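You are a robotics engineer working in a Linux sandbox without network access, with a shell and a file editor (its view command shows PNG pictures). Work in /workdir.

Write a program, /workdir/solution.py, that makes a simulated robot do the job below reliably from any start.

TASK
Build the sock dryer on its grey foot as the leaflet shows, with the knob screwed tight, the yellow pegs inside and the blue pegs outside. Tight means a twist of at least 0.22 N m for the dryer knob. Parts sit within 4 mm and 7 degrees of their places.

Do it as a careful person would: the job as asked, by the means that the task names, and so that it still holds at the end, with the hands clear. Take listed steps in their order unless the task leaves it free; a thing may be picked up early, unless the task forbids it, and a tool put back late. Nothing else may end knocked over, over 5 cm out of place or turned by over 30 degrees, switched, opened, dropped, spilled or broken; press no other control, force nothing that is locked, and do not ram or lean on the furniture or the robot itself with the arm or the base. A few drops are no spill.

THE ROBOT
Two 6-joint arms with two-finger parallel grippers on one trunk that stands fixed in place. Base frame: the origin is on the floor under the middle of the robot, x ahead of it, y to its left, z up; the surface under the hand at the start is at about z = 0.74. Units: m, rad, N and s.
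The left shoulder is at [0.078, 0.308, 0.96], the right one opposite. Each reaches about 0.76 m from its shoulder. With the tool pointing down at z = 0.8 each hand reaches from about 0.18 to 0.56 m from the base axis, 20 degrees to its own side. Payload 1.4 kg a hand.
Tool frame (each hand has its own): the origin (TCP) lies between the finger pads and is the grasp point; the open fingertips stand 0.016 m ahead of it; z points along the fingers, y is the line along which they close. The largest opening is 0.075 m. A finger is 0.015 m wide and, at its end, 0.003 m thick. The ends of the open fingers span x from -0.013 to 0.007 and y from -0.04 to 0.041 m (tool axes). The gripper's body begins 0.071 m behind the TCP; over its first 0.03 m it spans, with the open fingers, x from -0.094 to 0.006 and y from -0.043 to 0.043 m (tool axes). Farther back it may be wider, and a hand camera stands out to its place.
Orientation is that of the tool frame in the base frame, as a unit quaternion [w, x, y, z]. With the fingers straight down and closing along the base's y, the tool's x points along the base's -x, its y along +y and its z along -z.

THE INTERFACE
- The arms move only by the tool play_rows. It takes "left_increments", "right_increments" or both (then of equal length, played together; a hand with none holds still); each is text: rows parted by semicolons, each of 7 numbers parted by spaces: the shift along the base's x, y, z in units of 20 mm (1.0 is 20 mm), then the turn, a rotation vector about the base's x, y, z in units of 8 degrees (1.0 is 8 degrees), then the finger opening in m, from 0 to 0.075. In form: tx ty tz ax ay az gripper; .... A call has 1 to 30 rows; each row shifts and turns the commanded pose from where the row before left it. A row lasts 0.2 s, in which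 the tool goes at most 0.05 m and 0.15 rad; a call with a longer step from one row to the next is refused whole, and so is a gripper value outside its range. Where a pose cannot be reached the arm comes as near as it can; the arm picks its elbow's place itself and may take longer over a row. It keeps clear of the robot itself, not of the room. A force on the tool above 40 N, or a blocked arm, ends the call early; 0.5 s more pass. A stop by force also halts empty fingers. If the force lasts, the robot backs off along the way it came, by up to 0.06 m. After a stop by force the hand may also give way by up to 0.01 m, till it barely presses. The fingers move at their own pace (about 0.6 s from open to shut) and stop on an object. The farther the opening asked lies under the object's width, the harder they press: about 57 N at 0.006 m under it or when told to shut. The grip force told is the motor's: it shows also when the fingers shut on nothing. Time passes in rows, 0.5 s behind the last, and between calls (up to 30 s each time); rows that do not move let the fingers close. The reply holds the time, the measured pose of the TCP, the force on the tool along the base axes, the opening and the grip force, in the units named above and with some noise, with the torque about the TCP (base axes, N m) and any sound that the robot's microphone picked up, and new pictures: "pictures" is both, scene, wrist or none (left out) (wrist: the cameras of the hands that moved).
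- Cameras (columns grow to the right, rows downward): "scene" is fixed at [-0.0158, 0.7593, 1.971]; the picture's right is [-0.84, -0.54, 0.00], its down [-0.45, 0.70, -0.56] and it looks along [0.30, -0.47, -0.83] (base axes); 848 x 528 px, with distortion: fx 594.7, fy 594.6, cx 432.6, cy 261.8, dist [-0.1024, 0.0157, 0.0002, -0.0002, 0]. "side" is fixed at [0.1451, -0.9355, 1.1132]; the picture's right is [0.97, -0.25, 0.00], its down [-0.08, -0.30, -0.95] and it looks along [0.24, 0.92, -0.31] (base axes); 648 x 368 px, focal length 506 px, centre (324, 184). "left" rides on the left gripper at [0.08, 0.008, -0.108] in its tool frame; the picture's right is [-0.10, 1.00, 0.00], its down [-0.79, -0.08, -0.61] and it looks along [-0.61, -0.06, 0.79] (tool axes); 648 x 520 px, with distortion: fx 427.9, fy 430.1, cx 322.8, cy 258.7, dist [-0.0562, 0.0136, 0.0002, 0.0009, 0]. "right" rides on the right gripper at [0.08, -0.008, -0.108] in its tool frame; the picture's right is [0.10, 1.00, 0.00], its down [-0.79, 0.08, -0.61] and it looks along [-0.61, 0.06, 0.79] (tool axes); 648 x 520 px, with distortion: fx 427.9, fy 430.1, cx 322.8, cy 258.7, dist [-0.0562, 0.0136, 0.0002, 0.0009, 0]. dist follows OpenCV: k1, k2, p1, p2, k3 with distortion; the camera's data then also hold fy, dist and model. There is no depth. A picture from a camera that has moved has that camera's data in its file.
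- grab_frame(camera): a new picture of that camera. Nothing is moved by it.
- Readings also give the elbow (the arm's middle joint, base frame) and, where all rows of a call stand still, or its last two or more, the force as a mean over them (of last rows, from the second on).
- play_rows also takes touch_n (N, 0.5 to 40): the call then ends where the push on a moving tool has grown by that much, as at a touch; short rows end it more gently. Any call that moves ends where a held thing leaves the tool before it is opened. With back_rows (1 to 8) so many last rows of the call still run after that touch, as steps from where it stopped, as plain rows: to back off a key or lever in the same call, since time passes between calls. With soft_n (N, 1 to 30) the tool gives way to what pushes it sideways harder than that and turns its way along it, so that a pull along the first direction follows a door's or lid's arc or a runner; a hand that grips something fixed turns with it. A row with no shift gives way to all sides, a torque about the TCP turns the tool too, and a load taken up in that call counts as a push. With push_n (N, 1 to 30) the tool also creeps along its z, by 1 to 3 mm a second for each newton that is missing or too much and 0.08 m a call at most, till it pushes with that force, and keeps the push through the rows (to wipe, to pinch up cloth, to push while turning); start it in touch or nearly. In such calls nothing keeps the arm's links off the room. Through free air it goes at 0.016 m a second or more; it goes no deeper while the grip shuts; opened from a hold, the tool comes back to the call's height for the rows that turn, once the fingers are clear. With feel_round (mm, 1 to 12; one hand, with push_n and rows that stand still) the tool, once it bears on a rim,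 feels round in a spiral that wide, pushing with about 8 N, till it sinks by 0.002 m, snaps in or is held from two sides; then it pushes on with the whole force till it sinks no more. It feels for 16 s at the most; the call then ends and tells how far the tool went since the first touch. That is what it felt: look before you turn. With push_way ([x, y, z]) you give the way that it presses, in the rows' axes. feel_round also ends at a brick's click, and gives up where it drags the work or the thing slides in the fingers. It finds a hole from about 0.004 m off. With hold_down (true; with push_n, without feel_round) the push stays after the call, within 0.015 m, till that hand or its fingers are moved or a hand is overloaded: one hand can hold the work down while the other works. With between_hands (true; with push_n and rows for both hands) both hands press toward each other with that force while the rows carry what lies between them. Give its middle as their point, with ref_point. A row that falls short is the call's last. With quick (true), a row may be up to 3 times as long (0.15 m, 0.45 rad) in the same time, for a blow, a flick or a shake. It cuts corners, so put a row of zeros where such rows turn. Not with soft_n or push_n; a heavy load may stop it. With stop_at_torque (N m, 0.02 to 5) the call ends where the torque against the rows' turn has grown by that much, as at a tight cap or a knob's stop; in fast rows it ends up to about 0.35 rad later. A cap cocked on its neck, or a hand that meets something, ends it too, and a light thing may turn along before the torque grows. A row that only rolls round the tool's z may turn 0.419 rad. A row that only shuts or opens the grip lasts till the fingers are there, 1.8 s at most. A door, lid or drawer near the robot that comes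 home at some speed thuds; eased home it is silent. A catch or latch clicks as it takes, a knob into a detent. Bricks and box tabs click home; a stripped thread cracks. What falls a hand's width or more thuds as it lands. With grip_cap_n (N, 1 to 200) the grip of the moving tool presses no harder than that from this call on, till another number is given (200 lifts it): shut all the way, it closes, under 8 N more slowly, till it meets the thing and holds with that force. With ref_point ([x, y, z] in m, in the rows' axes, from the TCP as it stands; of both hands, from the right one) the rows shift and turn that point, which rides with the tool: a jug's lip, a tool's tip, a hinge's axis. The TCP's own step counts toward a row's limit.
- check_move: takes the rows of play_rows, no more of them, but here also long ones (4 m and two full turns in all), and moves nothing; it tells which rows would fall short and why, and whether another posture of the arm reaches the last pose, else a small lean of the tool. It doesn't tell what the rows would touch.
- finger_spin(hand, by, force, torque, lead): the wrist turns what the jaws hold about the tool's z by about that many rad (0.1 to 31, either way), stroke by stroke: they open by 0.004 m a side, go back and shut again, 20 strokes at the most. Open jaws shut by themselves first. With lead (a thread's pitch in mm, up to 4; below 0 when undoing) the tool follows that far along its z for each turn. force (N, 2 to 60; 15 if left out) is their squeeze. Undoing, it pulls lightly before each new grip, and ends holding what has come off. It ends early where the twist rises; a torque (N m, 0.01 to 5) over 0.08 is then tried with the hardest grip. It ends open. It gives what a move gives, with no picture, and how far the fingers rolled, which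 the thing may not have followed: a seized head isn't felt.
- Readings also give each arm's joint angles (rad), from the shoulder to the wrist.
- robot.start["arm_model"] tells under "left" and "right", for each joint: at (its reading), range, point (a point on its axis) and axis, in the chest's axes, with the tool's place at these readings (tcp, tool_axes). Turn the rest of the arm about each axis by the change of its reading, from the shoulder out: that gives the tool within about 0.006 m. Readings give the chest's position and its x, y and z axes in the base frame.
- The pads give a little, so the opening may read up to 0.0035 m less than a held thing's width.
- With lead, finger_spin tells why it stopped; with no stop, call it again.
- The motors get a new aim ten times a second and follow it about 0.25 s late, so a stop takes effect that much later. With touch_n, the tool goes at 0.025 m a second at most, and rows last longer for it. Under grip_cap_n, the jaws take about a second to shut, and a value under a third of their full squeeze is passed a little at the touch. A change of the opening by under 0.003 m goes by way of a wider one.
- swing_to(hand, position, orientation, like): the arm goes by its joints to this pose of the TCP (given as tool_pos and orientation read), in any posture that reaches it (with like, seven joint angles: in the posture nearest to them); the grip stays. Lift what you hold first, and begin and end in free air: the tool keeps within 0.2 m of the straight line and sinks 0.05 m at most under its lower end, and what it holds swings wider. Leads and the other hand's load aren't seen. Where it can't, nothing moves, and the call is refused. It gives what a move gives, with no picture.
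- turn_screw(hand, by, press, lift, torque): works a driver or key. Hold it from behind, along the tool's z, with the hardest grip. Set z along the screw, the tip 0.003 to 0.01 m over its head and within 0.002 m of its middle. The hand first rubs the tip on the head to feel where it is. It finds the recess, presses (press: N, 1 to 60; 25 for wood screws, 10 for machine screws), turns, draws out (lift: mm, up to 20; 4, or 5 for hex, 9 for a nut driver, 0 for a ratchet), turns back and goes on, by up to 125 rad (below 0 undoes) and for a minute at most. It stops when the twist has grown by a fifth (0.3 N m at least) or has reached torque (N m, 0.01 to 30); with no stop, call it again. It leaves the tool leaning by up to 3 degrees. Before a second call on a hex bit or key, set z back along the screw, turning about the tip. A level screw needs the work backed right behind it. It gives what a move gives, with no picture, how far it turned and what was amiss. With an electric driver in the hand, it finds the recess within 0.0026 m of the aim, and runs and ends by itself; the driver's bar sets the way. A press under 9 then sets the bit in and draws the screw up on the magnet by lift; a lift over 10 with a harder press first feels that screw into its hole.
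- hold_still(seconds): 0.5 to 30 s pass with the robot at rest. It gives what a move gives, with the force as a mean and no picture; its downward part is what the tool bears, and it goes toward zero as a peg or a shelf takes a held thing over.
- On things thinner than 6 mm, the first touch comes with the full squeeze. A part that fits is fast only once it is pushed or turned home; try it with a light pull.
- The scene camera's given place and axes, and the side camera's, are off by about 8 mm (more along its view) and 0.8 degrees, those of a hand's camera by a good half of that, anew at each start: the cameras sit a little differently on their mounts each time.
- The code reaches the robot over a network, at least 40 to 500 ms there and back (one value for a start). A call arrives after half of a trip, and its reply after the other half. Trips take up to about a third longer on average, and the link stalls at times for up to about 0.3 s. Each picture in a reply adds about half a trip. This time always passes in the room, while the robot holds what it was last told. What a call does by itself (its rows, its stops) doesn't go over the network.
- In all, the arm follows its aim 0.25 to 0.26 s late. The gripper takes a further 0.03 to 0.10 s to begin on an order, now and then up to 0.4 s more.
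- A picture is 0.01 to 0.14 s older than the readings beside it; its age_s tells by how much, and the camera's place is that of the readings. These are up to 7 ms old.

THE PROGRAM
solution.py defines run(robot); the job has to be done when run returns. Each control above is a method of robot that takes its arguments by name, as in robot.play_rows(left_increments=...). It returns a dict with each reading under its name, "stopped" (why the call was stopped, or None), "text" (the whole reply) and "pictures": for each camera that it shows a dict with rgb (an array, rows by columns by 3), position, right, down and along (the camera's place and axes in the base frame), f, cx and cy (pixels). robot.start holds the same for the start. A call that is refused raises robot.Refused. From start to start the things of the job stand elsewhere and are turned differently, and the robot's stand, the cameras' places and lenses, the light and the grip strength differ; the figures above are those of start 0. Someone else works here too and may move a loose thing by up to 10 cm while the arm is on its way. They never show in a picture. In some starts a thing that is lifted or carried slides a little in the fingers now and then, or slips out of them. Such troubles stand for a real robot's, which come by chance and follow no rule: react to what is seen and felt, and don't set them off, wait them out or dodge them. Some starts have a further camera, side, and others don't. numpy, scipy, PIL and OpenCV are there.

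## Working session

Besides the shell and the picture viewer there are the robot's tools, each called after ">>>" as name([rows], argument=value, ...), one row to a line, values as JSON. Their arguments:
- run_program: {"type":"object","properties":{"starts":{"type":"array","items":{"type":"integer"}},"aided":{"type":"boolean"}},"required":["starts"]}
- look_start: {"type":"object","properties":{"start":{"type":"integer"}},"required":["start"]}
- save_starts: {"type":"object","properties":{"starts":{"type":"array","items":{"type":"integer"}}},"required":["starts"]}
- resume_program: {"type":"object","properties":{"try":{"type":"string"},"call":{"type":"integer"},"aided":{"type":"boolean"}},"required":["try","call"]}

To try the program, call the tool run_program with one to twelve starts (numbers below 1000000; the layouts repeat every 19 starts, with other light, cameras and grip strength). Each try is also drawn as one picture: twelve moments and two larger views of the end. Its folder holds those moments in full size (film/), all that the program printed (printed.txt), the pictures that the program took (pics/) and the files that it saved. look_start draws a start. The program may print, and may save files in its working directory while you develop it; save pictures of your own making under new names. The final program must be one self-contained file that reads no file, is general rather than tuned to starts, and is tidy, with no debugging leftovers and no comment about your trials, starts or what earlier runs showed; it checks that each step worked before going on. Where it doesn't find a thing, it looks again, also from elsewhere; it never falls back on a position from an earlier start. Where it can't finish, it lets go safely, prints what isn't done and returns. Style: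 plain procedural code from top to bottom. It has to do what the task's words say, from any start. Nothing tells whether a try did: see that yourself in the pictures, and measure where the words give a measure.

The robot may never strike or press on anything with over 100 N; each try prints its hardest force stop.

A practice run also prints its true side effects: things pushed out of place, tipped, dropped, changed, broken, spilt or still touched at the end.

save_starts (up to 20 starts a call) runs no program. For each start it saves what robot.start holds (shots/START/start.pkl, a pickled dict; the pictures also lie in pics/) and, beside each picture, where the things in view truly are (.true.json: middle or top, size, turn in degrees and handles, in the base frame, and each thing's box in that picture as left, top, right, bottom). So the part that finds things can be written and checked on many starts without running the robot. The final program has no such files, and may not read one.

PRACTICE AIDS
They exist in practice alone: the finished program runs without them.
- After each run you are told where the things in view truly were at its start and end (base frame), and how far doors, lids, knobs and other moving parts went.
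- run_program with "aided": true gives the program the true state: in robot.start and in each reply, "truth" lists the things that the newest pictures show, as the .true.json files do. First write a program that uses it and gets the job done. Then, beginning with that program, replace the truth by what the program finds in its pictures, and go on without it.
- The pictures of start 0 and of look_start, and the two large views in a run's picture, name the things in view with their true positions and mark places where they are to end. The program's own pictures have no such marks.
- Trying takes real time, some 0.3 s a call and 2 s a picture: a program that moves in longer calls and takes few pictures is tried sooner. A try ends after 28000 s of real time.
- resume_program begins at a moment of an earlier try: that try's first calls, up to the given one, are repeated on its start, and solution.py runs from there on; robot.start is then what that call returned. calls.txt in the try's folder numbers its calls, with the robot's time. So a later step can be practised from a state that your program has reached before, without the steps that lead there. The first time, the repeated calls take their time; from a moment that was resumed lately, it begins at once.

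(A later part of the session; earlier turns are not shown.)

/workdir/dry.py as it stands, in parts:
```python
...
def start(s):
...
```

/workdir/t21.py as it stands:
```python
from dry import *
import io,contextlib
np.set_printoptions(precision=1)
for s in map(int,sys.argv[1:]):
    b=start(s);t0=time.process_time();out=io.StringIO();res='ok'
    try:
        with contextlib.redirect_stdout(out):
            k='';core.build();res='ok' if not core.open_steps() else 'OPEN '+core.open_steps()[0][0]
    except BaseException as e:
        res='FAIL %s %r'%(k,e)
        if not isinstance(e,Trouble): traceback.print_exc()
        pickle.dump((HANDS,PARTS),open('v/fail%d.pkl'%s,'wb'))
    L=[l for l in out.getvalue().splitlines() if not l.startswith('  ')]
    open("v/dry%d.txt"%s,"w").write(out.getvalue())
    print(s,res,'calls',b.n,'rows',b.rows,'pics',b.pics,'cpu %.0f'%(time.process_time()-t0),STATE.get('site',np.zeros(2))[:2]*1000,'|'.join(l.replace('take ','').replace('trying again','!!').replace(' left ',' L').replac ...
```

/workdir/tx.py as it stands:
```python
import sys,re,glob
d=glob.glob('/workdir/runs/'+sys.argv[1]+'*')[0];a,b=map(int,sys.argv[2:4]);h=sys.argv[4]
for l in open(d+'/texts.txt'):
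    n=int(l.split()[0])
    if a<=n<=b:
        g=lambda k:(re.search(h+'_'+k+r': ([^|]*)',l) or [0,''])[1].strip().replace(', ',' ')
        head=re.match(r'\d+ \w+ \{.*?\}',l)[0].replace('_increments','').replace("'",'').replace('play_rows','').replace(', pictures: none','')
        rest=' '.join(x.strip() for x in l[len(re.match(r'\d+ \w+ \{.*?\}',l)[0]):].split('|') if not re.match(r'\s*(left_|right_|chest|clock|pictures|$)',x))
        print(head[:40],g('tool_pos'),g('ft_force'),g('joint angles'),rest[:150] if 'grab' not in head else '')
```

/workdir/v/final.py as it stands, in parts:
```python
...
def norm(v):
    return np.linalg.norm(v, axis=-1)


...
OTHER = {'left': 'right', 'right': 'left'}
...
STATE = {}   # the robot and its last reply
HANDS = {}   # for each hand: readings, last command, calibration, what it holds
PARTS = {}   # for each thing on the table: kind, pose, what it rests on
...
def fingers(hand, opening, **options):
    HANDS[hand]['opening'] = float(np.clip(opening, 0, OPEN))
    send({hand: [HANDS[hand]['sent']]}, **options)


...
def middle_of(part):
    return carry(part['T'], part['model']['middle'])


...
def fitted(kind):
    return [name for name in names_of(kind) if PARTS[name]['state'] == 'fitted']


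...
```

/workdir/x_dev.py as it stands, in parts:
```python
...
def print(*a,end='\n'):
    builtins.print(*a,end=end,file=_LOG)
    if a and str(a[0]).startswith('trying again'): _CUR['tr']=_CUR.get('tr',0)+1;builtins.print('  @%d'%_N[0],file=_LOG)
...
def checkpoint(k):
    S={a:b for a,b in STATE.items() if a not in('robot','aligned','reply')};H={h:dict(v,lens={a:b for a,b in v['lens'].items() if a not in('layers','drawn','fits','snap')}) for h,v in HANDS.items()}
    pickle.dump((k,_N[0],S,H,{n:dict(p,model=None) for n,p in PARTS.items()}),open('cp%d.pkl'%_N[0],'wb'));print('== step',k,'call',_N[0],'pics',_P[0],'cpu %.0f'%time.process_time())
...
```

```bash
cd /workdir; for d in runs/0{18,19,21,22,23,24,25,26}_start*; do f=$d/log.txt; [ -f $f ] || f=$d/printed.txt; s=$(grep -h "slipped\|not seen in its place" $f | sed 's/trying again: the //' | tr '\n' ';'); [ -n "$s" ] && echo "$(basename $d) $s | $(tail -2 $f | tr '\n' ' ' | cut -c1-70)"; done; grep -h "SLID" runs/02[1245]_start*/log.txt | awk '{k=$2; gsub(/[0-9]/,"",k); print k}' | sort | uniq -c
```

```text
019_start53 dish slipped out of the left hand; | Not done: the last look step the last look calls 967 cpu 389 troubles 
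021_start58 blue4 was not seen in its place; | Not done: blue 4, the last look step blue 4 calls 760 cpu 132 troubles
022_start79 arm3 was not seen in its place; | The sock dryer is built. step end calls 665 cpu 157 troubles 1 
023_start82 knob was not seen in its place; | trying again: no knob at hand Not done: knob 1, tightening the knob, y
024_start96 arm2 slipped out of the right hand; | The sock dryer is built. step end calls 715 cpu 130 troubles 2 
025_start107 arm0 slipped out of the right hand; | The sock dryer is built. step end calls 740 cpu 118 troubles 1 
025_start116 arm2 slipped out of the right hand; | The sock dryer is built. step end calls 680 cpu 115 troubles 1 
026_start129 blue3 was not seen in its place; | trying again: no blue at hand The sock dryer is built. 
     10 
      8 [
     10 [-.
     51 arm
      9 blue
      1 dish
      2 hub
      5 knob
      5 post
      3 yellow
```

```bash
cd /workdir; for r in 019_start53 024_start96 025_start107 025_start116; do echo == $r; grep -B4 -A8 "slipped" runs/$r/log.txt | cut -c1-110 | head -14; n=$(grep -A1 slipped runs/$r/log.txt | grep -o "@[0-9]*" | head -1 | tr -d @); h=$(grep -o "the [a-z]* hand" runs/$r/log.txt | head -1 | cut -d' ' -f2); python tx.py $r $((n-3)) $n $h | cut -c1-100; done
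```

```text
== 019_start53
aside arm3 right 1.2
== step dish 1 call 94 pics 23 cpu 33
take dish left 0.3
  [104 stopped: stopped in row 8 (left hand): the held thing left the tool; the commanded pose is now the meas
trying again: the dish slipped out of the left hand
  @104
take dish left 0.3

  peck dish l [ 0.4 -0.4 36.4]    [-0.4 -0.  25. ] [ 1.  0. -0.]
  push    [-0.6  0.3  0.3] [ 2. -1.  4.]    align l 93 98 n47 [-0.3 -0.1  0.8  0.1  0.  -0.2]
  home [-0.   0.9  0.1]
    check dish 89 96 [-0.1  0.6 -0.2]
== step post 1 call 132 pics 31 cpu 36
101  {pictures: none, left: 7} [0.2778 0.2866 0.8002] [-0.5 -0.7 -3.7] [0.237 0.094 0.0 2.517 0.503 
102 grab_frame {camera: left}    
103  {pictures: none, right: 23} [0.278 0.2866 0.8003] [0.0 -0.3 -2.9] [0.236 0.094 0.0 2.517 0.501 
104  {pictures: none, left: 22} [0.301 0.2382 0.8148] [1.5 -1.4 -0.4] [0.424 0.119 0.0 2.416 0.522 1
== 024_start96
== step the foot call 15 pics 12 cpu 40
aside arm2 right 0.6
trying again: the arm2 slipped out of the right hand
  @27
  [28 stopped: stopped in row 1 (right hand): the held thing left the tool; the commanded pose is now the meas
looking elsewhere: stopped on the way: stopped in row 1 (right hand): the held thing left the tool; the comman
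trying again: the foot is not where it was
  @62
== step dish 1 call 63 pics 19 cpu 55
take dish left 0.3

24  {pictures: none, right: 1} [0.3525 -0.0681 0.7612] [0.8 0.1 0.8] [0.653 0.808 0.0 1.597 0.749 1.
25  {pictures: none, right: 7} [0.3517 -0.0695 0.799] [-0.9 -0.4 -2.5] [0.649 0.74 0.0 1.552 0.874 1
26 grab_frame {camera: right}    
27  {pictures: none, right: 23} [0.3611 -0.3693 0.7956] [1.1 0.1 1.6] [-0.19 0.548 0.0 1.908 0.717 1
== 025_start107
    check arm1 88 91 [-0.2 -0.2 -0.7]
== step arm 2 call 180 pics 45 cpu 53
take arm0 right 1.5
  [195 stopped: stopped in row 10 (right hand): the held thing left the tool; the commanded pose is now the me
trying again: the arm0 slipped out of the right hand
  @195
take arm3 right 1.6
  meet [ 3. -2. -0. -0. -0. -1.] 98
    align l 81 0 n0 100 n17     align r 89 84 n71 87 n68 [ 1.7 -1.4  3.2  1.3  0.1 -0.4]
    align l 84 0 n0 71 n21     align r 91 89 n72 88 n67 [-0.9 -0.3  0.   0.6 -0.  -0.2]

  peck arm3 l [ 0.1 -0.  23.4]    [ 0.   1.  10.4] [ 1. -2.  1.]
  push    [ 1.2 -1.3 -1.3] [0. 1. 2.]    align l 79 0 n0 0 n0   home [ 1.4 -0.8 -1. ]
192  {pictures: none, right: 1} [0.4241 -0.3923 0.7623] [-1.4 1.5 1.8] [-0.291 0.71 0.0 1.756 0.654 
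193  {pictures: none, right: 7} [0.4214 -0.3916 0.797] [0.1 0.2 -1.9] [-0.29 0.637 0.0 1.719 0.778 1
194 grab_frame {camera: right}    
195  {pictures: none, right: 30} [0.4874 -0.3483 0.8668] [2.9 0.7 1.2] [-0.162 0.511 0.0 1.635 0.731
== 025_start116
== step the foot call 15 pics 12 cpu 26
aside arm2 right 0.5
  [28 stopped: stopped in row 2 (right hand): the held thing left the tool; the commanded pose is now the meas
trying again: the arm2 slipped out of the right hand
  @28
== step dish 1 call 68 pics 19 cpu 41
take dish left 0.3

  peck dish l [-0.9  1.4 36.3]    [-1.   1.3 34.5] [ 1. -2.  7.]
  draw dish l [ 0.4 -6.  36.7]    [ 0.6  1.6 32.5] [ 7. -1. -1.]    [ 1.1 -1.5 20.3] [ 2. -2. -2.]
  push    [-0.6  0.3  0.8] [-1. -0.  3.]    align l 92 97 n49 [-0.6 -1.2  1.1  0.   0.1  0.3]
  home [ 0.7 -0.4  0.4]
25  {pictures: none, right: 8} [0.2758 -0.0318 0.7981] [-0.1 0.6 -0.6] [0.82 0.614 0.0 1.777 0.754 1
26 grab_frame {camera: right}    
27  {pictures: none, right: 30} [0.421 -0.3812 0.7998] [-1.9 1.2 1.3] [-0.18 0.658 0.0 1.681 0.761 1
28  {pictures: none, right: 2} [0.4148 -0.3824 0.7945] [0.0 0.8 1.3] [-0.187 0.668 0.0 1.689 0.764 1
```

```bash
cd /workdir; cat build.py; cat x_dev.py > x_drop.py; cat >> x_drop.py <<'E'
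MAXCALLS=2000
_send=send;_DROP={}
def send(poses,**options):
    if not _DROP:
        r=np.random.default_rng(int(STATE['robot'].start['pictures']['left']['rgb'].sum())+SEED)
        _DROP.update(r=r,todo={('post','hub','knob')[r.integers(3)]:0,'arm':int(r.integers(4)),('yellow','blue')[r.integers(2)]:int(r.integers(4))})
    for hand,P in poses.items():
        H=HANDS[hand]
        if H['holds'] and len(P)>=8 and not H['place'] and STATE.get('room_made') and H['opening']==0 and not HANDS[OTHER[hand]]['holds'] and norm((P[-1]-P[0])[:2,3])>.07:
            k=PARTS[H['holds']]['kind']
            if _DROP['todo'].get(k,99)<=len(fitted(k)):
                del _DROP['todo'][k];n=max(2,int(len(P)*_DROP['r'].uniform(.2,1)))
                _send({h:p[:n] for h,p in poses.items()},**options)
                print('DROP',H['holds'],(middle_of(PARTS[H['holds']])*1e3).round(),'@',_N[0]);checkpoint('drop')
                fingers(hand,H['width']+.012);send({hand:[H['sent']]*2});fingers(hand,0)
                return 'dropped'
    return _send(poses,**options)
SEED=0
E
python build.py x_drop.py; timeout 280 python t21.py 5 2>&1 | tail -2; python final.py check; python build.py x_drop.py; tail -5 solution.py; cp -r src src_027
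```

```text
import glob,sys
src=''.join(open(f).read() for f in sorted(glob.glob('/workdir/src/[0-9]*.py')))
open('/workdir/core.py','w').write(src)
extra=''.join('\n'+open(f).read() for f in sys.argv[1:])
open('/workdir/solution.py','w').write(src+extra)
print(len(src.splitlines()),'lines')
3025 lines
5 ok calls 333 rows 2375 pics 114 cpu 41 [290.  30.] aside arm1 R0.6|aside knob R0.6|dish L0.3||post L0.5||hub L0.5||arm2 L0.4||arm3 R0.8||arm0 L1.3||arm1 R1.1||knob R0.9||yellow6 R1.0||yellow0 R1.1||yellow1 R1.4||yellow7 R1.4||blue3 R1.0||blue2 R1.1||blue4 L1.3||blue5 L1.6|
3001 lines; {120: 1, 130: 0, 140: 0, 150: 0}
3025 lines
                print('DROP',H['holds'],(middle_of(PARTS[H['holds']])*1e3).round(),'@',_N[0]);checkpoint('drop')
                fingers(hand,H['width']+.012);send({hand:[H['sent']]*2});fingers(hand,0)
                return 'dropped'
    return _send(poses,**options)
SEED=0
```

>>> run_program(starts=[118,119,120,121,122,123,124,125,126,127,128,129], aided=true)

```text
start 118: the program ran to its end; ended at 538 s after 227 calls; force stops 0; side effects: dryer post is still touched; picture: runs/027_start118/film.png
truly, at the start (base frame, m): dryer foot middle [0.4, 0.062, 0.766], turned -10.0 degrees; drip dish middle [0.265, 0.402, 0.753], turned -94.0 degrees; square post middle [0.516, 0.271, 0.855], turned -62.0 degrees; dryer hub middle [0.592, 0.373, 0.751], turned -64.0 degrees; dryer arm middle [0.256, -0.421, 0.749], turned -4.0 degrees; yellow sock peg middle [0.413, -0.113, 0.788], turned -75.0 degrees; blue sock peg middle [0.46, -0.101, 0.788], turned -75.0 degrees; dryer arm middle [0.227, -0.078, 0.749], turned 80.0 degrees; yellow sock peg middle [0.425, -0.158, 0.788], turned -75.0 degrees; blue sock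 peg middle [0.472, -0.145, 0.788], turned -75.0 degrees; dryer arm middle [0.292, -0.256, 0.759], turned -88.0 degrees; yellow sock peg middle [0.484, -0.189, 0.788], turned -75.0 degrees; blue sock peg middle [0.437, -0.202, 0.788], turned -75.0 degrees; dryer arm middle [0.304, -0.118, 0.749], turned 71.0 degrees; yellow sock peg middle [0.496, -0.234, 0.788], turned -75.0 degrees; blue sock peg middle [0.449, -0.246, 0.788], turned -75.0 degrees
truly, at the end (base frame, m): dryer foot middle [0.282, 0.021, 0.766], turned 0.0 degrees; drip dish middle [0.281, 0.02, 0.771], turned -91.0 degrees; square post middle [0.252, 0.069, 0.813], turned 108.0 degrees; dryer hub middle [0.592, 0.373, 0.751], turned -64.0 degrees; dryer arm middle [0.256, -0.421, 0.749], turned -4.0 degrees; yellow sock peg middle [0.413, -0.113, 0.788], turned -75.0 degrees; blue sock peg middle [0.46, -0.101, 0.788], turned -75.0 degrees; dryer arm middle [0.271, -0.358, 0.749], turned -2.0 degrees; yellow sock peg middle [0.425, -0.158, 0.788], turned -75.0 degrees; blue sock peg middle [0.472, -0.145, 0.788], turned -75.0 degrees; dryer arm middle [0.292, -0.256, 0.759], turned -88.0 degrees; yellow sock peg middle [0.484, -0.189, 0.788], turned -75.0 degrees; blue sock peg middle [0.437, -0.202, 0.788], turned -75.0 degrees; dryer arm middle [0.373, -0.4, 0.749], turned 89.0 degrees; yellow sock peg middle [0.496, -0.234, 0.788], turned -75.0 degrees; blue sock peg middle [0.449, -0.246, 0.788], turned -75.0 degrees
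step post 1 calls 227 cpu 177 troubles 20

start 119: the program ran to its end; ended at 3957 s after 851 calls; force stops 0; side effects: none; picture: runs/027_start119/film.png
truly, at the start (base frame, m): dryer foot middle [0.344, 0.152, 0.766], turned -94.0 degrees; drip dish middle [0.331, 0.475, 0.753], turned -88.0 degrees; square post middle [0.534, 0.363, 0.855], turned -94.0 degrees; dryer hub middle [0.531, 0.488, 0.751], turned -86.0 degrees; dryer arm middle [0.204, 0.209, 0.749], turned 15.0 degrees; yellow sock peg middle [0.434, -0.032, 0.788], turned -102.0 degrees; blue sock peg middle [0.481, -0.042, 0.788], turned -102.0 degrees; dryer arm middle [0.23, -0.041, 0.749], turned 16.0 degrees; yellow sock peg middle [0.425, -0.077, 0.788], turned -102.0 degrees; blue sock peg middle [0.472, -0.087, 0.788], turned -102.0 degrees; dryer arm middle [0.26, -0.171, 0.759], turned -104.0 degrees; yellow sock peg middle [0.462, -0.132, 0.788], turned -102.0 degrees; blue sock peg middle [0.415, -0.123, 0.788], turned -102.0 degrees; dryer arm middle [0.307, -0.183, 0.759], turned -104.0 degrees; yellow sock peg middle [0.453, -0.177, 0.788], turned -102.0 degrees; blue sock peg middle [0.406, -0.168, 0.788], turned -102.0 degrees
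truly, at the end (base frame, m): dryer foot middle [0.295, 0.049, 0.766], turned -91.0 degrees; drip dish middle [0.295, 0.049, 0.771], turned -85.0 degrees; square post middle [0.296, 0.049, 0.865], turned -91.0 degrees; dryer hub middle [0.297, 0.049, 0.944], turned 179.0 degrees; dryer arm middle [0.459, -0.114, 0.817], turned 80.0 degrees; yellow sock peg middle [0.435, -0.033, 0.788], turned -102.0 degrees; blue sock peg middle [0.481, -0.042, 0.788], turned -102.0 degrees; dryer arm middle [0.298, 0.114, 0.949], turned 89.0 degrees; yellow sock peg middle [0.424, -0.078, 0.788], turned -101.0 degrees; blue sock peg middle [0.472, -0.087, 0.788], turned -102.0 degrees; dryer arm middle [0.296, -0.017, 0.949], turned -91.0 degrees; yellow sock peg middle [0.462, -0.132, 0.788], turned -102.0 degrees; blue sock peg middle [0.415, -0.122, 0.788], turned -102.0 degrees; dryer arm middle [0.363, 0.048, 0.946], turned -1.0 degrees; yellow sock peg middle [0.454, -0.178, 0.788], turned -103.0 degrees; blue sock peg middle [0.406, -0.168, 0.788], turned -104.0 degrees
step arm 4 calls 851 cpu 2229 troubles 23

start 120: the program ran to its end; ended at 2168 s after 960 calls; force stops 0; side effects: none; picture: runs/027_start120/film.png
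truly, at the start (base frame, m): dryer foot middle [0.449, -0.027, 0.766], turned 22.0 degrees; drip dish middle [0.324, 0.256, 0.753], turned -98.0 degrees; square post middle [0.544, 0.136, 0.855], turned -109.0 degrees; dryer hub middle [0.636, 0.315, 0.751], turned -88.0 degrees; dryer arm middle [0.221, -0.367, 0.759], turned -84.0 degrees; yellow sock peg middle [0.51, -0.214, 0.788], turned -103.0 degrees; blue sock peg middle [0.557, -0.225, 0.788], turned -103.0 degrees; dryer arm middle [0.236, -0.154, 0.749], turned 60.0 degrees; yellow sock peg middle [0.499, -0.259, 0.788], turned -103.0 degrees; blue sock peg middle [0.546, -0.27, 0.788], turned -103.0 degrees; dryer arm middle [0.298, -0.492, 0.749], turned 34.0 degrees; yellow sock peg middle [0.536, -0.315, 0.788], turned -103.0 degrees; blue sock peg middle [0.489, -0.304, 0.788], turned -103.0 degrees; dryer arm middle [0.406, -0.227, 0.746], turned 89.0 degrees; yellow sock peg middle [0.525, -0.36, 0.788], turned -103.0 degrees; blue sock peg middle [0.478, -0.349, 0.788], turned -103.0 degrees
truly, at the end (base frame, m): dryer foot middle [0.297, 0.026, 0.766], turned 2.0 degrees; drip dish middle [0.298, 0.027, 0.771], turned -96.0 degrees; square post middle [0.297, 0.026, 0.865], turned -178.0 degrees; dryer hub middle [0.297, 0.026, 0.944], turned -88.0 degrees; dryer arm middle [0.295, -0.039, 0.95], turned -92.0 degrees; yellow sock peg middle [0.234, 0.025, 0.945], turned 1.0 degrees; blue sock peg middle [0.195, 0.023, 0.945], turned 2.0 degrees; dryer arm middle [0.362, 0.025, 0.95], turned -2.0 degrees; yellow sock peg middle [0.296, -0.036, 0.945], turned -92.0 degrees; blue sock peg middle [0.295, 0.129, 0.945], turned -90.0 degrees; dryer arm middle [0.296, 0.092, 0.95], turned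 91.0 degrees; yellow sock peg middle [0.296, 0.089, 0.945], turned -89.0 degrees; blue sock peg middle [0.398, 0.023, 0.945], turned 177.0 degrees; dryer arm middle [0.231, 0.025, 0.95], turned -178.0 degrees; yellow sock peg middle [0.359, 0.025, 0.945], turned 0.0 degrees; blue sock peg middle [0.293, -0.076, 0.945], turned -93.0 degrees
step end calls 960 cpu 447 troubles 10

start 121: the program ran to its end; ended at 1597 s after 879 calls; force stops 0; side effects: none; picture: runs/027_start121/film.png
truly, at the start (base frame, m): dryer foot middle [0.321, 0.173, 0.766], turned 94.0 degrees; drip dish middle [0.35, 0.502, 0.753], turned -94.0 degrees; square post middle [0.552, 0.388, 0.855], turned -75.0 degrees; dryer hub middle [0.589, 0.485, 0.751], turned 103.0 degrees; dryer arm middle [0.223, -0.163, 0.759], turned -99.0 degrees; yellow sock peg middle [0.467, -0.1, 0.788], turned -95.0 degrees; blue sock peg middle [0.515, -0.104, 0.788], turned -95.0 degrees; dryer arm middle [0.516, 0.085, 0.749], turned 171.0 degrees; yellow sock peg middle [0.463, -0.146, 0.788], turned -95.0 degrees; blue sock peg middle [0.51, -0.15, 0.788], turned -95.0 degrees; dryer arm middle [0.485, -0.007, 0.749], turned 9.0 degrees; yellow sock peg middle [0.506, -0.196, 0.788], turned -95.0 degrees; blue sock peg middle [0.459, -0.192, 0.788], turned -95.0 degrees; dryer arm middle [0.667, -0.194, 0.746], turned -76.0 degrees; yellow sock peg middle [0.502, -0.242, 0.788], turned -95.0 degrees; blue sock peg middle [0.454, -0.237, 0.788], turned -95.0 degrees
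truly, at the end (base frame, m): dryer foot middle [0.295, 0.033, 0.766], turned 92.0 degrees; drip dish middle [0.296, 0.033, 0.771], turned -92.0 degrees; square post middle [0.295, 0.033, 0.865], turned -87.0 degrees; dryer hub middle [0.295, 0.034, 0.944], turned 3.0 degrees; dryer arm middle [0.361, 0.036, 0.95], turned 3.0 degrees; yellow sock peg middle [0.297, -0.028, 0.945], turned -88.0 degrees; blue sock peg middle [0.193, 0.029, 0.945], turned 3.0 degrees; dryer arm middle [0.298, -0.032, 0.95], turned -87.0 degrees; yellow sock peg middle [0.357, 0.036, 0.945], turned -178.0 degrees; blue sock peg middle [0.303, -0.03, 0.767], turned -7.0 degrees; dryer arm middle [0.23, 0.031, 0.95], turned -177.0 degrees; yellow sock peg middle [0.233, 0.031, 0.945], turned 3.0 degrees; blue sock peg middle [0.299, -0.068, 0.945], turned -88.0 degrees; dryer arm middle [0.292, 0.1, 0.95], turned 93.0 degrees; yellow sock peg middle [0.293, 0.096, 0.945], turned -88.0 degrees; blue sock peg middle [0.29, 0.136, 0.945], turned -88.0 degrees
step blue 4 calls 879 cpu 212 troubles 27

start 122: the program ran to its end; ended at 1065 s after 499 calls; force stops 0; side effects: none; picture: runs/027_start122/film.png
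truly, at the start (base frame, m): dryer foot middle [0.482, 0.017, 0.766], turned -179.0 degrees; drip dish middle [0.318, 0.243, 0.753], turned -87.0 degrees; square post middle [0.508, 0.193, 0.855], turned -96.0 degrees; dryer hub middle [0.499, 0.308, 0.751], turned -114.0 degrees; dryer arm middle [0.245, 0.013, 0.749], turned -109.0 degrees; yellow sock peg middle [0.451, -0.2, 0.788], turned -77.0 degrees; blue sock peg middle [0.498, -0.19, 0.788], turned -77.0 degrees; dryer arm middle [0.267, -0.32, 0.759], turned -99.0 degrees; yellow sock peg middle [0.461, -0.245, 0.788], turned -77.0 degrees; blue sock peg middle [0.508, -0.235, 0.788], turned -77.0 degrees; dryer arm middle [0.315, -0.328, 0.759], turned -99.0 degrees; yellow sock peg middle [0.518, -0.279, 0.788], turned -77.0 degrees; blue sock peg middle [0.471, -0.29, 0.788], turned -77.0 degrees; dryer arm middle [0.338, -0.008, 0.749], turned -61.0 degrees; yellow sock peg middle [0.528, -0.324, 0.788], turned -77.0 degrees; blue sock peg middle [0.481, -0.335, 0.788], turned -77.0 degrees
truly, at the end (base frame, m): dryer foot middle [0.27, -0.056, 0.766], turned -176.0 degrees; drip dish middle [0.317, 0.23, 0.753], turned -77.0 degrees; square post middle [0.508, 0.193, 0.855], turned -96.0 degrees; dryer hub middle [0.499, 0.308, 0.751], turned -114.0 degrees; dryer arm middle [0.27, 0.467, 0.749], turned -56.0 degrees; yellow sock peg middle [0.451, -0.2, 0.788], turned -77.0 degrees; blue sock peg middle [0.498, -0.19, 0.788], turned -77.0 degrees; dryer arm middle [0.267, -0.32, 0.759], turned -99.0 degrees; yellow sock peg middle [0.461, -0.245, 0.788], turned -77.0 degrees; blue sock peg middle [0.508, -0.235, 0.788], turned -77.0 degrees; dryer arm middle [0.315, -0.328, 0.759], turned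 -99.0 degrees; yellow sock peg middle [0.518, -0.279, 0.788], turned -77.0 degrees; blue sock peg middle [0.471, -0.29, 0.788], turned -77.0 degrees; dryer arm middle [0.356, -0.191, 0.749], turned -61.0 degrees; yellow sock peg middle [0.528, -0.324, 0.788], turned -77.0 degrees; blue sock peg middle [0.481, -0.335, 0.788], turned -77.0 degrees
step dish 1 calls 499 cpu 108 troubles 30

start 123: the program ran to its end; ended at 1881 s after 815 calls; force stops 0; side effects: none; picture: runs/027_start123/film.png
truly, at the start (base frame, m): dryer foot middle [0.276, 0.086, 0.766], turned 171.0 degrees; drip dish middle [0.264, 0.32, 0.753], turned -93.0 degrees; square post middle [0.481, 0.202, 0.855], turned -103.0 degrees; dryer hub middle [0.456, 0.297, 0.751], turned -116.0 degrees; dryer arm middle [0.502, -0.099, 0.749], turned 75.0 degrees; yellow sock peg middle [0.394, -0.254, 0.788], turned -85.0 degrees; blue sock peg middle [0.442, -0.25, 0.788], turned -85.0 degrees; dryer arm middle [0.202, -0.388, 0.749], turned -35.0 degrees; yellow sock peg middle [0.398, -0.3, 0.788], turned -85.0 degrees; blue sock peg middle [0.446, -0.296, 0.788], turned -85.0 degrees; dryer arm middle [0.257, -0.254, 0.759], turned -96.0 degrees; yellow sock peg middle [0.449, -0.342, 0.788], turned -85.0 degrees; blue sock peg middle [0.402, -0.346, 0.788], turned -85.0 degrees; dryer arm middle [0.36, -0.127, 0.749], turned -176.0 degrees; yellow sock peg middle [0.453, -0.388, 0.788], turned -85.0 degrees; blue sock peg middle [0.405, -0.392, 0.788], turned -85.0 degrees
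truly, at the end (base frame, m): dryer foot middle [0.287, 0.032, 0.766], turned 178.0 degrees; drip dish middle [0.287, 0.033, 0.771], turned -7.0 degrees; square post middle [0.287, 0.032, 0.865], turned -92.0 degrees; dryer hub middle [0.286, 0.032, 0.944], turned -93.0 degrees; dryer arm middle [0.291, 0.097, 0.95], turned 86.0 degrees; yellow sock peg middle [0.291, 0.094, 0.945], turned 86.0 degrees; blue sock peg middle [0.185, 0.043, 0.945], turned -6.0 degrees; dryer arm middle [0.283, -0.033, 0.95], turned -93.0 degrees; yellow sock peg middle [0.349, 0.028, 0.945], turned -3.0 degrees; blue sock peg middle [0.389, 0.027, 0.945], turned -3.0 degrees; dryer arm middle [0.352, 0.028, 0.95], turned -3.0 degrees; yellow sock peg middle [0.225, 0.038, 0.945], turned -7.0 degrees; blue sock peg middle [0.281, -0.07, 0.945], turned 88.0 degrees; dryer arm middle [0.221, 0.039, 0.95], turned 173.0 degrees; yellow sock peg middle [0.283, -0.03, 0.945], turned 88.0 degrees; blue sock peg middle [0.293, 0.134, 0.945], turned 86.0 degrees
step end calls 815 cpu 255 troubles 4

start 124: the program ran to its end; ended at 1563 s after 707 calls; force stops 0; side effects: none; picture: runs/027_start124/film.png
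truly, at the start (base frame, m): dryer foot middle [0.335, -0.021, 0.766], turned 6.0 degrees; drip dish middle [0.26, 0.358, 0.753], turned -91.0 degrees; square post middle [0.463, 0.349, 0.855], turned -79.0 degrees; dryer hub middle [0.408, 0.154, 0.751], turned 66.0 degrees; dryer arm middle [0.298, -0.417, 0.749], turned -68.0 degrees; yellow sock peg middle [0.431, -0.16, 0.788], turned -90.0 degrees; blue sock peg middle [0.479, -0.16, 0.788], turned -90.0 degrees; dryer arm middle [0.216, -0.181, 0.759], turned -80.0 degrees; yellow sock peg middle [0.431, -0.206, 0.788], turned -90.0 degrees; blue sock peg middle [0.479, -0.206, 0.788], turned -90.0 degrees; dryer arm middle [0.264, -0.173, 0.759], turned -80.0 degrees; yellow sock peg middle [0.479, -0.252, 0.788], turned -90.0 degrees; blue sock peg middle [0.431, -0.252, 0.788], turned -90.0 degrees; dryer arm middle [0.342, -0.303, 0.749], turned 111.0 degrees; yellow sock peg middle [0.479, -0.298, 0.788], turned -90.0 degrees; blue sock peg middle [0.431, -0.298, 0.788], turned -90.0 degrees
truly, at the end (base frame, m): dryer foot middle [0.293, 0.013, 0.766], turned 1.0 degrees; drip dish middle [0.293, 0.013, 0.771], turned -91.0 degrees; square post middle [0.293, 0.013, 0.865], turned -179.0 degrees; dryer hub middle [0.293, 0.013, 0.944], turned 1.0 degrees; dryer arm middle [0.228, 0.015, 0.95], turned 178.0 degrees; yellow sock peg middle [0.356, 0.013, 0.945], turned 1.0 degrees; blue sock peg middle [0.372, -0.01, 0.767], turned -22.0 degrees; dryer arm middle [0.359, 0.014, 0.95], turned 1.0 degrees; yellow sock peg middle [0.294, 0.076, 0.945], turned -90.0 degrees; blue sock peg middle [0.295, -0.089, 0.945], turned -89.0 degrees; dryer arm middle [0.294, -0.052, 0.95], turned -89.0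 degrees; yellow sock peg middle [0.294, -0.048, 0.945], turned -89.0 degrees; blue sock peg middle [0.192, 0.017, 0.945], turned -2.0 degrees; dryer arm middle [0.293, 0.079, 0.95], turned 90.0 degrees; yellow sock peg middle [0.232, 0.015, 0.945], turned -1.0 degrees; blue sock peg middle [0.395, 0.014, 0.945], turned 2.0 degrees
step blue 4 calls 707 cpu 174 troubles 24

start 125: the program ran to its end; ended at 1686 s after 902 calls; force stops 0; side effects: none; picture: runs/027_start125/film.png
truly, at the start (base frame, m): dryer foot middle [0.43, 0.008, 0.766], turned 93.0 degrees; drip dish middle [0.266, 0.265, 0.753], turned -88.0 degrees; square post middle [0.487, 0.196, 0.855], turned -102.0 degrees; dryer hub middle [0.244, 0.085, 0.751], turned 32.0 degrees; dryer arm middle [0.181, -0.346, 0.759], turned -90.0 degrees; yellow sock peg middle [0.455, -0.303, 0.788], turned -96.0 degrees; blue sock peg middle [0.503, -0.309, 0.788], turned -96.0 degrees; dryer arm middle [0.339, -0.475, 0.746], turned -134.0 degrees; yellow sock peg middle [0.45, -0.349, 0.788], turned -96.0 degrees; blue sock peg middle [0.498, -0.354, 0.788], turned -96.0 degrees; dryer arm middle [0.255, -0.221, 0.749], turned 35.0 degrees; yellow sock peg middle [0.493, -0.4, 0.788], turned -96.0 degrees; blue sock peg middle [0.445, -0.395, 0.788], turned -96.0 degrees; dryer arm middle [0.392, -0.165, 0.749], turned -99.0 degrees; yellow sock peg middle [0.488, -0.446, 0.788], turned -96.0 degrees; blue sock peg middle [0.44, -0.441, 0.788], turned -96.0 degrees
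truly, at the end (base frame, m): dryer foot middle [0.287, 0.022, 0.766], turned 93.0 degrees; drip dish middle [0.287, 0.023, 0.771], turned -83.0 degrees; square post middle [0.288, 0.022, 0.865], turned -87.0 degrees; dryer hub middle [0.288, 0.022, 0.944], turned 94.0 degrees; dryer arm middle [0.222, 0.018, 0.95], turned -176.0 degrees; yellow sock peg middle [0.226, 0.019, 0.945], turned 3.0 degrees; blue sock peg middle [0.276, 0.124, 0.945], turned 96.0 degrees; dryer arm middle [0.29, -0.043, 0.95], turned -88.0 degrees; yellow sock peg middle [0.281, 0.084, 0.945], turned 97.0 degrees; blue sock peg middle [0.186, 0.016, 0.945], turned 4.0 degrees; dryer arm middle [0.281, 0.087, 0.95], turned 97.0 degrees; yellow sock peg middle [0.35, 0.024, 0.945], turned 2.0 degrees; blue sock peg middle [0.292, -0.08, 0.945], turned -86.0 degrees; dryer arm middle [0.353, 0.024, 0.95], turned 1.0 degrees; yellow sock peg middle [0.29, -0.039, 0.945], turned 92.0 degrees; blue sock peg middle [0.39, 0.025, 0.945], turned 1.0 degrees
step end calls 902 cpu 239 troubles 9

start 126: the program ran to its end; ended at 1345 s after 753 calls; force stops 0; side effects: none; picture: runs/027_start126/film.png
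truly, at the start (base frame, m): dryer foot middle [0.284, 0.062, 0.766], turned -38.0 degrees; drip dish middle [0.293, 0.362, 0.753], turned -92.0 degrees; square post middle [0.477, 0.25, 0.855], turned -97.0 degrees; dryer hub middle [0.46, 0.471, 0.751], turned 93.0 degrees; dryer arm middle [0.211, -0.099, 0.749], turned -177.0 degrees; yellow sock peg middle [0.437, -0.18, 0.788], turned -93.0 degrees; blue sock peg middle [0.485, -0.183, 0.788], turned -93.0 degrees; dryer arm middle [0.427, -0.446, 0.749], turned 101.0 degrees; yellow sock peg middle [0.434, -0.226, 0.788], turned -93.0 degrees; blue sock peg middle [0.482, -0.228, 0.788], turned -93.0 degrees; dryer arm middle [0.314, -0.3, 0.759], turned -92.0 degrees; yellow sock peg middle [0.48, -0.274, 0.788], turned -93.0 degrees; blue sock peg middle [0.432, -0.272, 0.788], turned -93.0 degrees; dryer arm middle [0.461, -0.114, 0.749], turned 7.0 degrees; yellow sock peg middle [0.477, -0.32, 0.788], turned -93.0 degrees; blue sock peg middle [0.429, -0.317, 0.788], turned -93.0 degrees
truly, at the end (base frame, m): dryer foot middle [0.285, 0.018, 0.766], turned -4.0 degrees; drip dish middle [0.285, 0.019, 0.771], turned -12.0 degrees; square post middle [0.285, 0.018, 0.865], turned 177.0 degrees; dryer hub middle [0.284, 0.018, 0.944], turned -4.0 degrees; dryer arm middle [0.35, 0.015, 0.95], turned -2.0 degrees; yellow sock peg middle [0.279, -0.044, 0.945], turned -94.0 degrees; blue sock peg middle [0.183, 0.029, 0.945], turned -5.0 degrees; dryer arm middle [0.289, 0.084, 0.95], turned 86.0 degrees; yellow sock peg middle [0.223, 0.024, 0.945], turned -6.0 degrees; blue sock peg middle [0.277, -0.084, 0.945], turned -94.0 degrees; dryer arm middle [0.279, -0.047, 0.95], turned -94.0 degrees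; yellow sock peg middle [0.289, 0.081, 0.945], turned -94.0 degrees; blue sock peg middle [0.386, 0.014, 0.945], turned -2.0 degrees; dryer arm middle [0.219, 0.025, 0.95], turned 174.0 degrees; yellow sock peg middle [0.346, 0.015, 0.945], turned -4.0 degrees; blue sock peg middle [0.292, 0.12, 0.945], turned -95.0 degrees
step end calls 753 cpu 174 troubles 5

start 127: the program ran to its end; ended at 2367 s after 588 calls; force stops 0; side effects: dryer arm0 on the floor; picture: runs/027_start127/film.png
truly, at the start (base frame, m): dryer foot middle [0.385, 0.147, 0.766], turned 41.0 degrees; drip dish middle [0.389, 0.435, 0.753], turned -97.0 degrees; square post middle [0.58, 0.392, 0.855], turned -83.0 degrees; dryer hub middle [0.68, 0.53, 0.751], turned 62.0 degrees; dryer arm middle [0.285, -0.212, 0.759], turned -101.0 degrees; yellow sock peg middle [0.527, -0.155, 0.788], turned -88.0 degrees; blue sock peg middle [0.574, -0.153, 0.788], turned -88.0 degrees; dryer arm middle [0.433, -0.032, 0.749], turned 177.0 degrees; yellow sock peg middle [0.528, -0.201, 0.788], turned -88.0 degrees; blue sock peg middle [0.576, -0.199, 0.788], turned -88.0 degrees; dryer arm middle [0.379, -0.23, 0.759], turned -101.0 degrees; yellow sock peg middle [0.577, -0.245, 0.788], turned -88.0 degrees; blue sock peg middle [0.529, -0.247, 0.788], turned -88.0 degrees; dryer arm middle [0.427, -0.238, 0.759], turned -101.0 degrees; yellow sock peg middle [0.579, -0.291, 0.788], turned -88.0 degrees; blue sock peg middle [0.531, -0.293, 0.788], turned -88.0 degrees
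truly, at the end (base frame, m): dryer foot middle [0.302, 0.033, 0.766], turned -1.0 degrees; drip dish middle [0.302, 0.033, 0.771], turned -97.0 degrees; square post middle [0.301, 0.033, 0.865], turned 179.0 degrees; dryer hub middle [0.3, 0.034, 0.944], turned -91.0 degrees; dryer arm middle [0.054, -0.213, 0.041], turned 119.0 degrees; yellow sock peg middle [0.527, -0.155, 0.788], turned -88.0 degrees; blue sock peg middle [0.574, -0.153, 0.788], turned -88.0 degrees; dryer arm middle [0.301, 0.099, 0.949], turned 89.0 degrees; yellow sock peg middle [0.528, -0.201, 0.788], turned -88.0 degrees; blue sock peg middle [0.576, -0.199, 0.788], turned -88.0 degrees; dryer arm middle [0.298, -0.032, 0.949], turned -91.0 degrees; yellow sock peg middle [0.577, -0.245, 0.788], turned -88.0 degrees; blue sock peg middle [0.529, -0.247, 0.788], turned -88.0 degrees; dryer arm middle [0.234, 0.035, 0.946], turned 179.0 degrees; yellow sock peg middle [0.579, -0.291, 0.788], turned -88.0 degrees; blue sock peg middle [0.531, -0.293, 0.788], turned -88.0 degrees
step arm 4 calls 588 cpu 1381 troubles 23

start 128: the program ran to its end; ended at 1484 s after 830 calls; force stops 0; side effects: none; picture: runs/027_start128/film.png
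truly, at the start (base frame, m): dryer foot middle [0.336, 0.098, 0.766], turned -158.0 degrees; drip dish middle [0.267, 0.354, 0.753], turned -89.0 degrees; square post middle [0.462, 0.257, 0.855], turned -102.0 degrees; dryer hub middle [0.442, 0.423, 0.751], turned 31.0 degrees; dryer arm middle [0.249, -0.079, 0.749], turned 6.0 degrees; yellow sock peg middle [0.391, -0.178, 0.788], turned -90.0 degrees; blue sock peg middle [0.439, -0.178, 0.788], turned -90.0 degrees; dryer arm middle [0.203, -0.266, 0.759], turned -95.0 degrees; yellow sock peg middle [0.391, -0.224, 0.788], turned -90.0 degrees; blue sock peg middle [0.439, -0.224, 0.788], turned -90.0 degrees; dryer arm middle [0.486, -0.071, 0.749], turned 5.0 degrees; yellow sock peg middle [0.439, -0.27, 0.788], turned -90.0 degrees; blue sock peg middle [0.391, -0.27, 0.788], turned -90.0 degrees; dryer arm middle [0.603, -0.347, 0.749], turned 135.0 degrees; yellow sock peg middle [0.439, -0.316, 0.788], turned -90.0 degrees; blue sock peg middle [0.391, -0.316, 0.788], turned -90.0 degrees
truly, at the end (base frame, m): dryer foot middle [0.287, 0.028, 0.766], turned 180.0 degrees; drip dish middle [0.286, 0.028, 0.771], turned -90.0 degrees; square post middle [0.287, 0.028, 0.865], turned -89.0 degrees; dryer hub middle [0.287, 0.028, 0.944], turned 0.0 degrees; dryer arm middle [0.287, 0.094, 0.95], turned 90.0 degrees; yellow sock peg middle [0.287, 0.091, 0.945], turned -90.0 degrees; blue sock peg middle [0.291, -0.074, 0.945], turned -89.0 degrees; dryer arm middle [0.352, 0.028, 0.95], turned 0.0 degrees; yellow sock peg middle [0.225, 0.031, 0.945], turned -2.0 degrees; blue sock peg middle [0.286, 0.13, 0.945], turned 90.0 degrees; dryer arm middle [0.221, 0.032, 0.95], turned 176.0 degrees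; yellow sock peg middle [0.289, -0.033, 0.945], turned -89.0 degrees; blue sock peg middle [0.185, 0.034, 0.945], turned -5.0 degrees; dryer arm middle [0.289, -0.037, 0.95], turned -87.0 degrees; yellow sock peg middle [0.349, 0.028, 0.945], turned -1.0 degrees; blue sock peg middle [0.389, 0.028, 0.945], turned 1.0 degrees
step end calls 830 cpu 195 troubles 9

start 129: the program ran to its end; ended at 884 s after 398 calls; force stops 0; side effects: none; picture: runs/027_start129/film.png
truly, at the start (base frame, m): dryer foot middle [0.456, -0.092, 0.766], turned 89.0 degrees; drip dish middle [0.282, 0.287, 0.753], turned -94.0 degrees; square post middle [0.476, 0.22, 0.855], turned -97.0 degrees; dryer hub middle [0.275, 0.073, 0.751], turned 13.0 degrees; dryer arm middle [0.341, -0.083, 0.749], turned -93.0 degrees; yellow sock peg middle [0.421, -0.239, 0.788], turned -88.0 degrees; blue sock peg middle [0.469, -0.237, 0.788], turned -88.0 degrees; dryer arm middle [0.188, -0.051, 0.749], turned -65.0 degrees; yellow sock peg middle [0.423, -0.285, 0.788], turned -88.0 degrees; blue sock peg middle [0.471, -0.283, 0.788], turned -88.0 degrees; dryer arm middle [0.547, -0.423, 0.749], turned 33.0 degrees; yellow sock peg middle [0.473, -0.329, 0.788], turned -88.0 degrees; blue sock peg middle [0.425, -0.331, 0.788], turned -88.0 degrees; dryer arm middle [0.317, -0.465, 0.749], turned -149.0 degrees; yellow sock peg middle [0.474, -0.375, 0.788], turned -88.0 degrees; blue sock peg middle [0.427, -0.377, 0.788], turned -88.0 degrees
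truly, at the end (base frame, m): dryer foot middle [0.293, 0.015, 0.766], turned 88.0 degrees; drip dish middle [0.293, 0.015, 0.771], turned -97.0 degrees; square post middle [0.294, 0.015, 0.865], turned 178.0 degrees; dryer hub middle [0.295, 0.015, 0.944], turned -2.0 degrees; dryer arm middle [0.293, -0.051, 0.949], turned -93.0 degrees; yellow sock peg middle [0.421, -0.239, 0.788], turned -88.0 degrees; blue sock peg middle [0.469, -0.237, 0.788], turned -88.0 degrees; dryer arm middle [0.361, 0.012, 0.946], turned -2.0 degrees; yellow sock peg middle [0.423, -0.285, 0.788], turned -88.0 degrees; blue sock peg middle [0.471, -0.283, 0.788], turned -88.0 degrees; dryer arm middle [0.547, -0.423, 0.749], turned 33.0 degrees; yellow sock peg middle [0.473, -0.329, 0.788], turned -88.0 degrees; blue sock peg middle [0.425, -0.331, 0.788], turned -88.0 degrees; dryer arm middle [0.299, 0.08, 0.949], turned 88.0 degrees; yellow sock peg middle [0.474, -0.375, 0.788], turned -88.0 degrees; blue sock peg middle [0.427, -0.377, 0.788], turned -88.0 degrees
step arm 4 calls 398 cpu 170 troubles 25
```

```bash
cd /workdir; for s in 118 119 120 121 122 123 124 125 126 127 128 129; do echo "=== $s"; grep -h "DROP\|trying again\|not found\|Traceback\|Error\|looking else" runs/027_start$s/log.txt | sed 's/trying again: //' | cut -c1-75 | uniq -c | awk '{$1=($1>1?$1"x":"");printf "%s;",$0}' | cut -c1-900; echo; done
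```

```text
=== 118
 DROP post [318. 42. 920.] @ 138; the post slipped out of the left hand;2x not found so far: post;2x no post at hand;17x no way to move the post;

=== 119
 the arm2 is not where it was; DROP hub [ 416. 172. 1054.] @ 147; the hub slipped out of the left hand; DROP arm3 [ 419. -44. 1034.] @ 251; the arm3 slipped out of the left hand;2x not found so far: arm; no arm at hand; not found so far: arm; no arm at hand; not found so far: arm; no arm at hand; not found so far: arm; no arm at hand; not found so far: arm; no arm at hand; not found so far: arm; no arm at hand; not found so far: arm; no arm at hand; not found so far: arm; no arm at hand; not found so far: arm; no arm at hand; not found so far: arm; no arm at hand; not found so far: arm; no arm at hand; not found so far: arm; no arm at hand; not found so far: arm; no arm at hand; not found so far: arm; no arm at hand; not found so far: arm; no arm at hand; not found so far: arm; no arm at hand; not found so far: arm; no arm at hand; not found so far: arm; no arm at hand; not found so far:

=== 120
 DROP arm0 [425. -71. 932.] @ 185; the arm0 slipped out of the right hand; DROP knob [ 327. -1. 1005.] @ 382; the knob slipped out of the right hand;2x not found so far: knob;2x no knob at hand; DROP yellow1 [ 466. -159. 929.] @ 591; the yellow1 slipped out of the right hand;2x not found so far: yellow; no yellow at hand; not found so far: yellow; no yellow at hand; not found so far: yellow;2x no yellow at hand; the yellow1 is not where it was;

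=== 121
 DROP hub [ 534. 421. 1104.] @ 209; the hub slipped out of the left hand; not found so far: hub; no hub at hand; DROP arm2 [ 381. 29. 1016.] @ 287; the arm2 slipped out of the right hand; the arm2 is not where it was; could not grip the arm2; the yellow6 was not seen in its place; DROP blue2 [ 432. -7. 1020.] @ 781; the blue2 slipped out of the right hand;20x no way to move the blue0;

=== 122
 sway 4out of reach; outout of reach; no way to hand the dish over; sway 4out of reach; outout of reach; no way to hand the dish over; sway 4out of reach; outout of reach; the dish is not where it was; sway 4out of reach; outout of reach; no way to hand the dish over; sway 4out of reach; outout of reach; no way to hand the dish over; sway 4out of reach; outout of reach; the dish is not where it was; sway 4out of reach; outout of reach; no way to hand the dish over; sway 4out of reach; outout of reach; no way to hand the dish over; sway 4out of reach; outout of reach; no way to hand the dish over; sway 4out of reach; outout of reach; no way to hand the dish over;

=== 123
 DROP hub [ 478. 123. 1090.] @ 133; the hub slipped out of the left hand; DROP arm1 [ 330. -112. 946.] @ 190; the arm1 slipped out of the right hand; could not grip the arm0; DROP yellow0 [ 370. -18. 1011.] @ 622; the yellow0 slipped out of the right hand;

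=== 124
 DROP arm0 [ 349. -140. 855.] @ 184; the arm0 slipped out of the right hand; could not grip the arm0; DROP knob [ 415. 97. 1092.] @ 333; the knob slipped out of the left hand; DROP blue4 [ 460. -17. 1019.] @ 664; the blue4 slipped out of the right hand; the blue0 is not where it was;11x no way to move the blue0; the blue0 lies otherwise than thought;7x no way to move the blue0;

=== 125
 DROP hub [295. 23. 999.] @ 135; the hub slipped out of the left hand;2x not found so far: hub;2x no hub at hand; DROP arm1 [483. 136. 889.] @ 270; the arm1 slipped out of the right hand; could not grip the arm3; the arm3 is not where it was; the arm3 slipped out of the right hand; DROP blue3 [473. -76. 996.] @ 831; the blue3 slipped out of the right hand; the blue0 lies otherwise than thought;

=== 126
 the arm1 is not where it was; DROP arm2 [466. -74. 802.] @ 268; the arm2 slipped out of the right hand; DROP knob [388. 125. 998.] @ 342; the knob slipped out of the left hand; the knob is not where it was; DROP blue3 [ 471. -223. 910.] @ 674; the blue3 slipped out of the right hand;

=== 127
 DROP post [418. 83. 942.] @ 104; the post slipped out of the left hand; the hub is not where it was; DROP arm3 [ 267. -243. 984.] @ 292; the arm3 slipped out of the left hand; not found so far: arm; the arm3 is not where it was; no arm at hand; not found so far: arm; the arm3 is not where it was; no arm at hand;2x the arm3 lies otherwise than thought;2x could not grip the arm3;2x the arm3 is not where it was; not found so far: arm; the arm3 is not where it was; no arm at hand; the arm3 is not where it was;2x the arm3 lies otherwise than thought; the arm3 is not where it was; could not grip the arm3;3x the arm3 is not where it was;

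=== 128
 the post slid in the fingers before it was out of its block; DROP hub [357. 68. 998.] @ 137; the hub slipped out of the left hand; not found so far: hub; no hub at hand; no way to hand the hub over; DROP arm0 [ 603. -221. 956.] @ 221; the arm0 slipped out of the right hand; the arm2 slipped out of the right hand; the arm3 sits otherwise in the fingers than thought; the arm1 is not where it was; DROP blue5 [436. -78. 991.] @ 747; the blue5 slipped out of the right hand;

=== 129
 DROP post [371. 78. 930.] @ 139; the post slipped out of the left hand; the right hand cannot see the post; the arm0 lies otherwise than thought; the arm1 sits otherwise in the fingers than thought; DROP arm2 [509. 227. 896.] @ 294; the arm2 slipped out of the left hand;20x no way to move the arm0;
```

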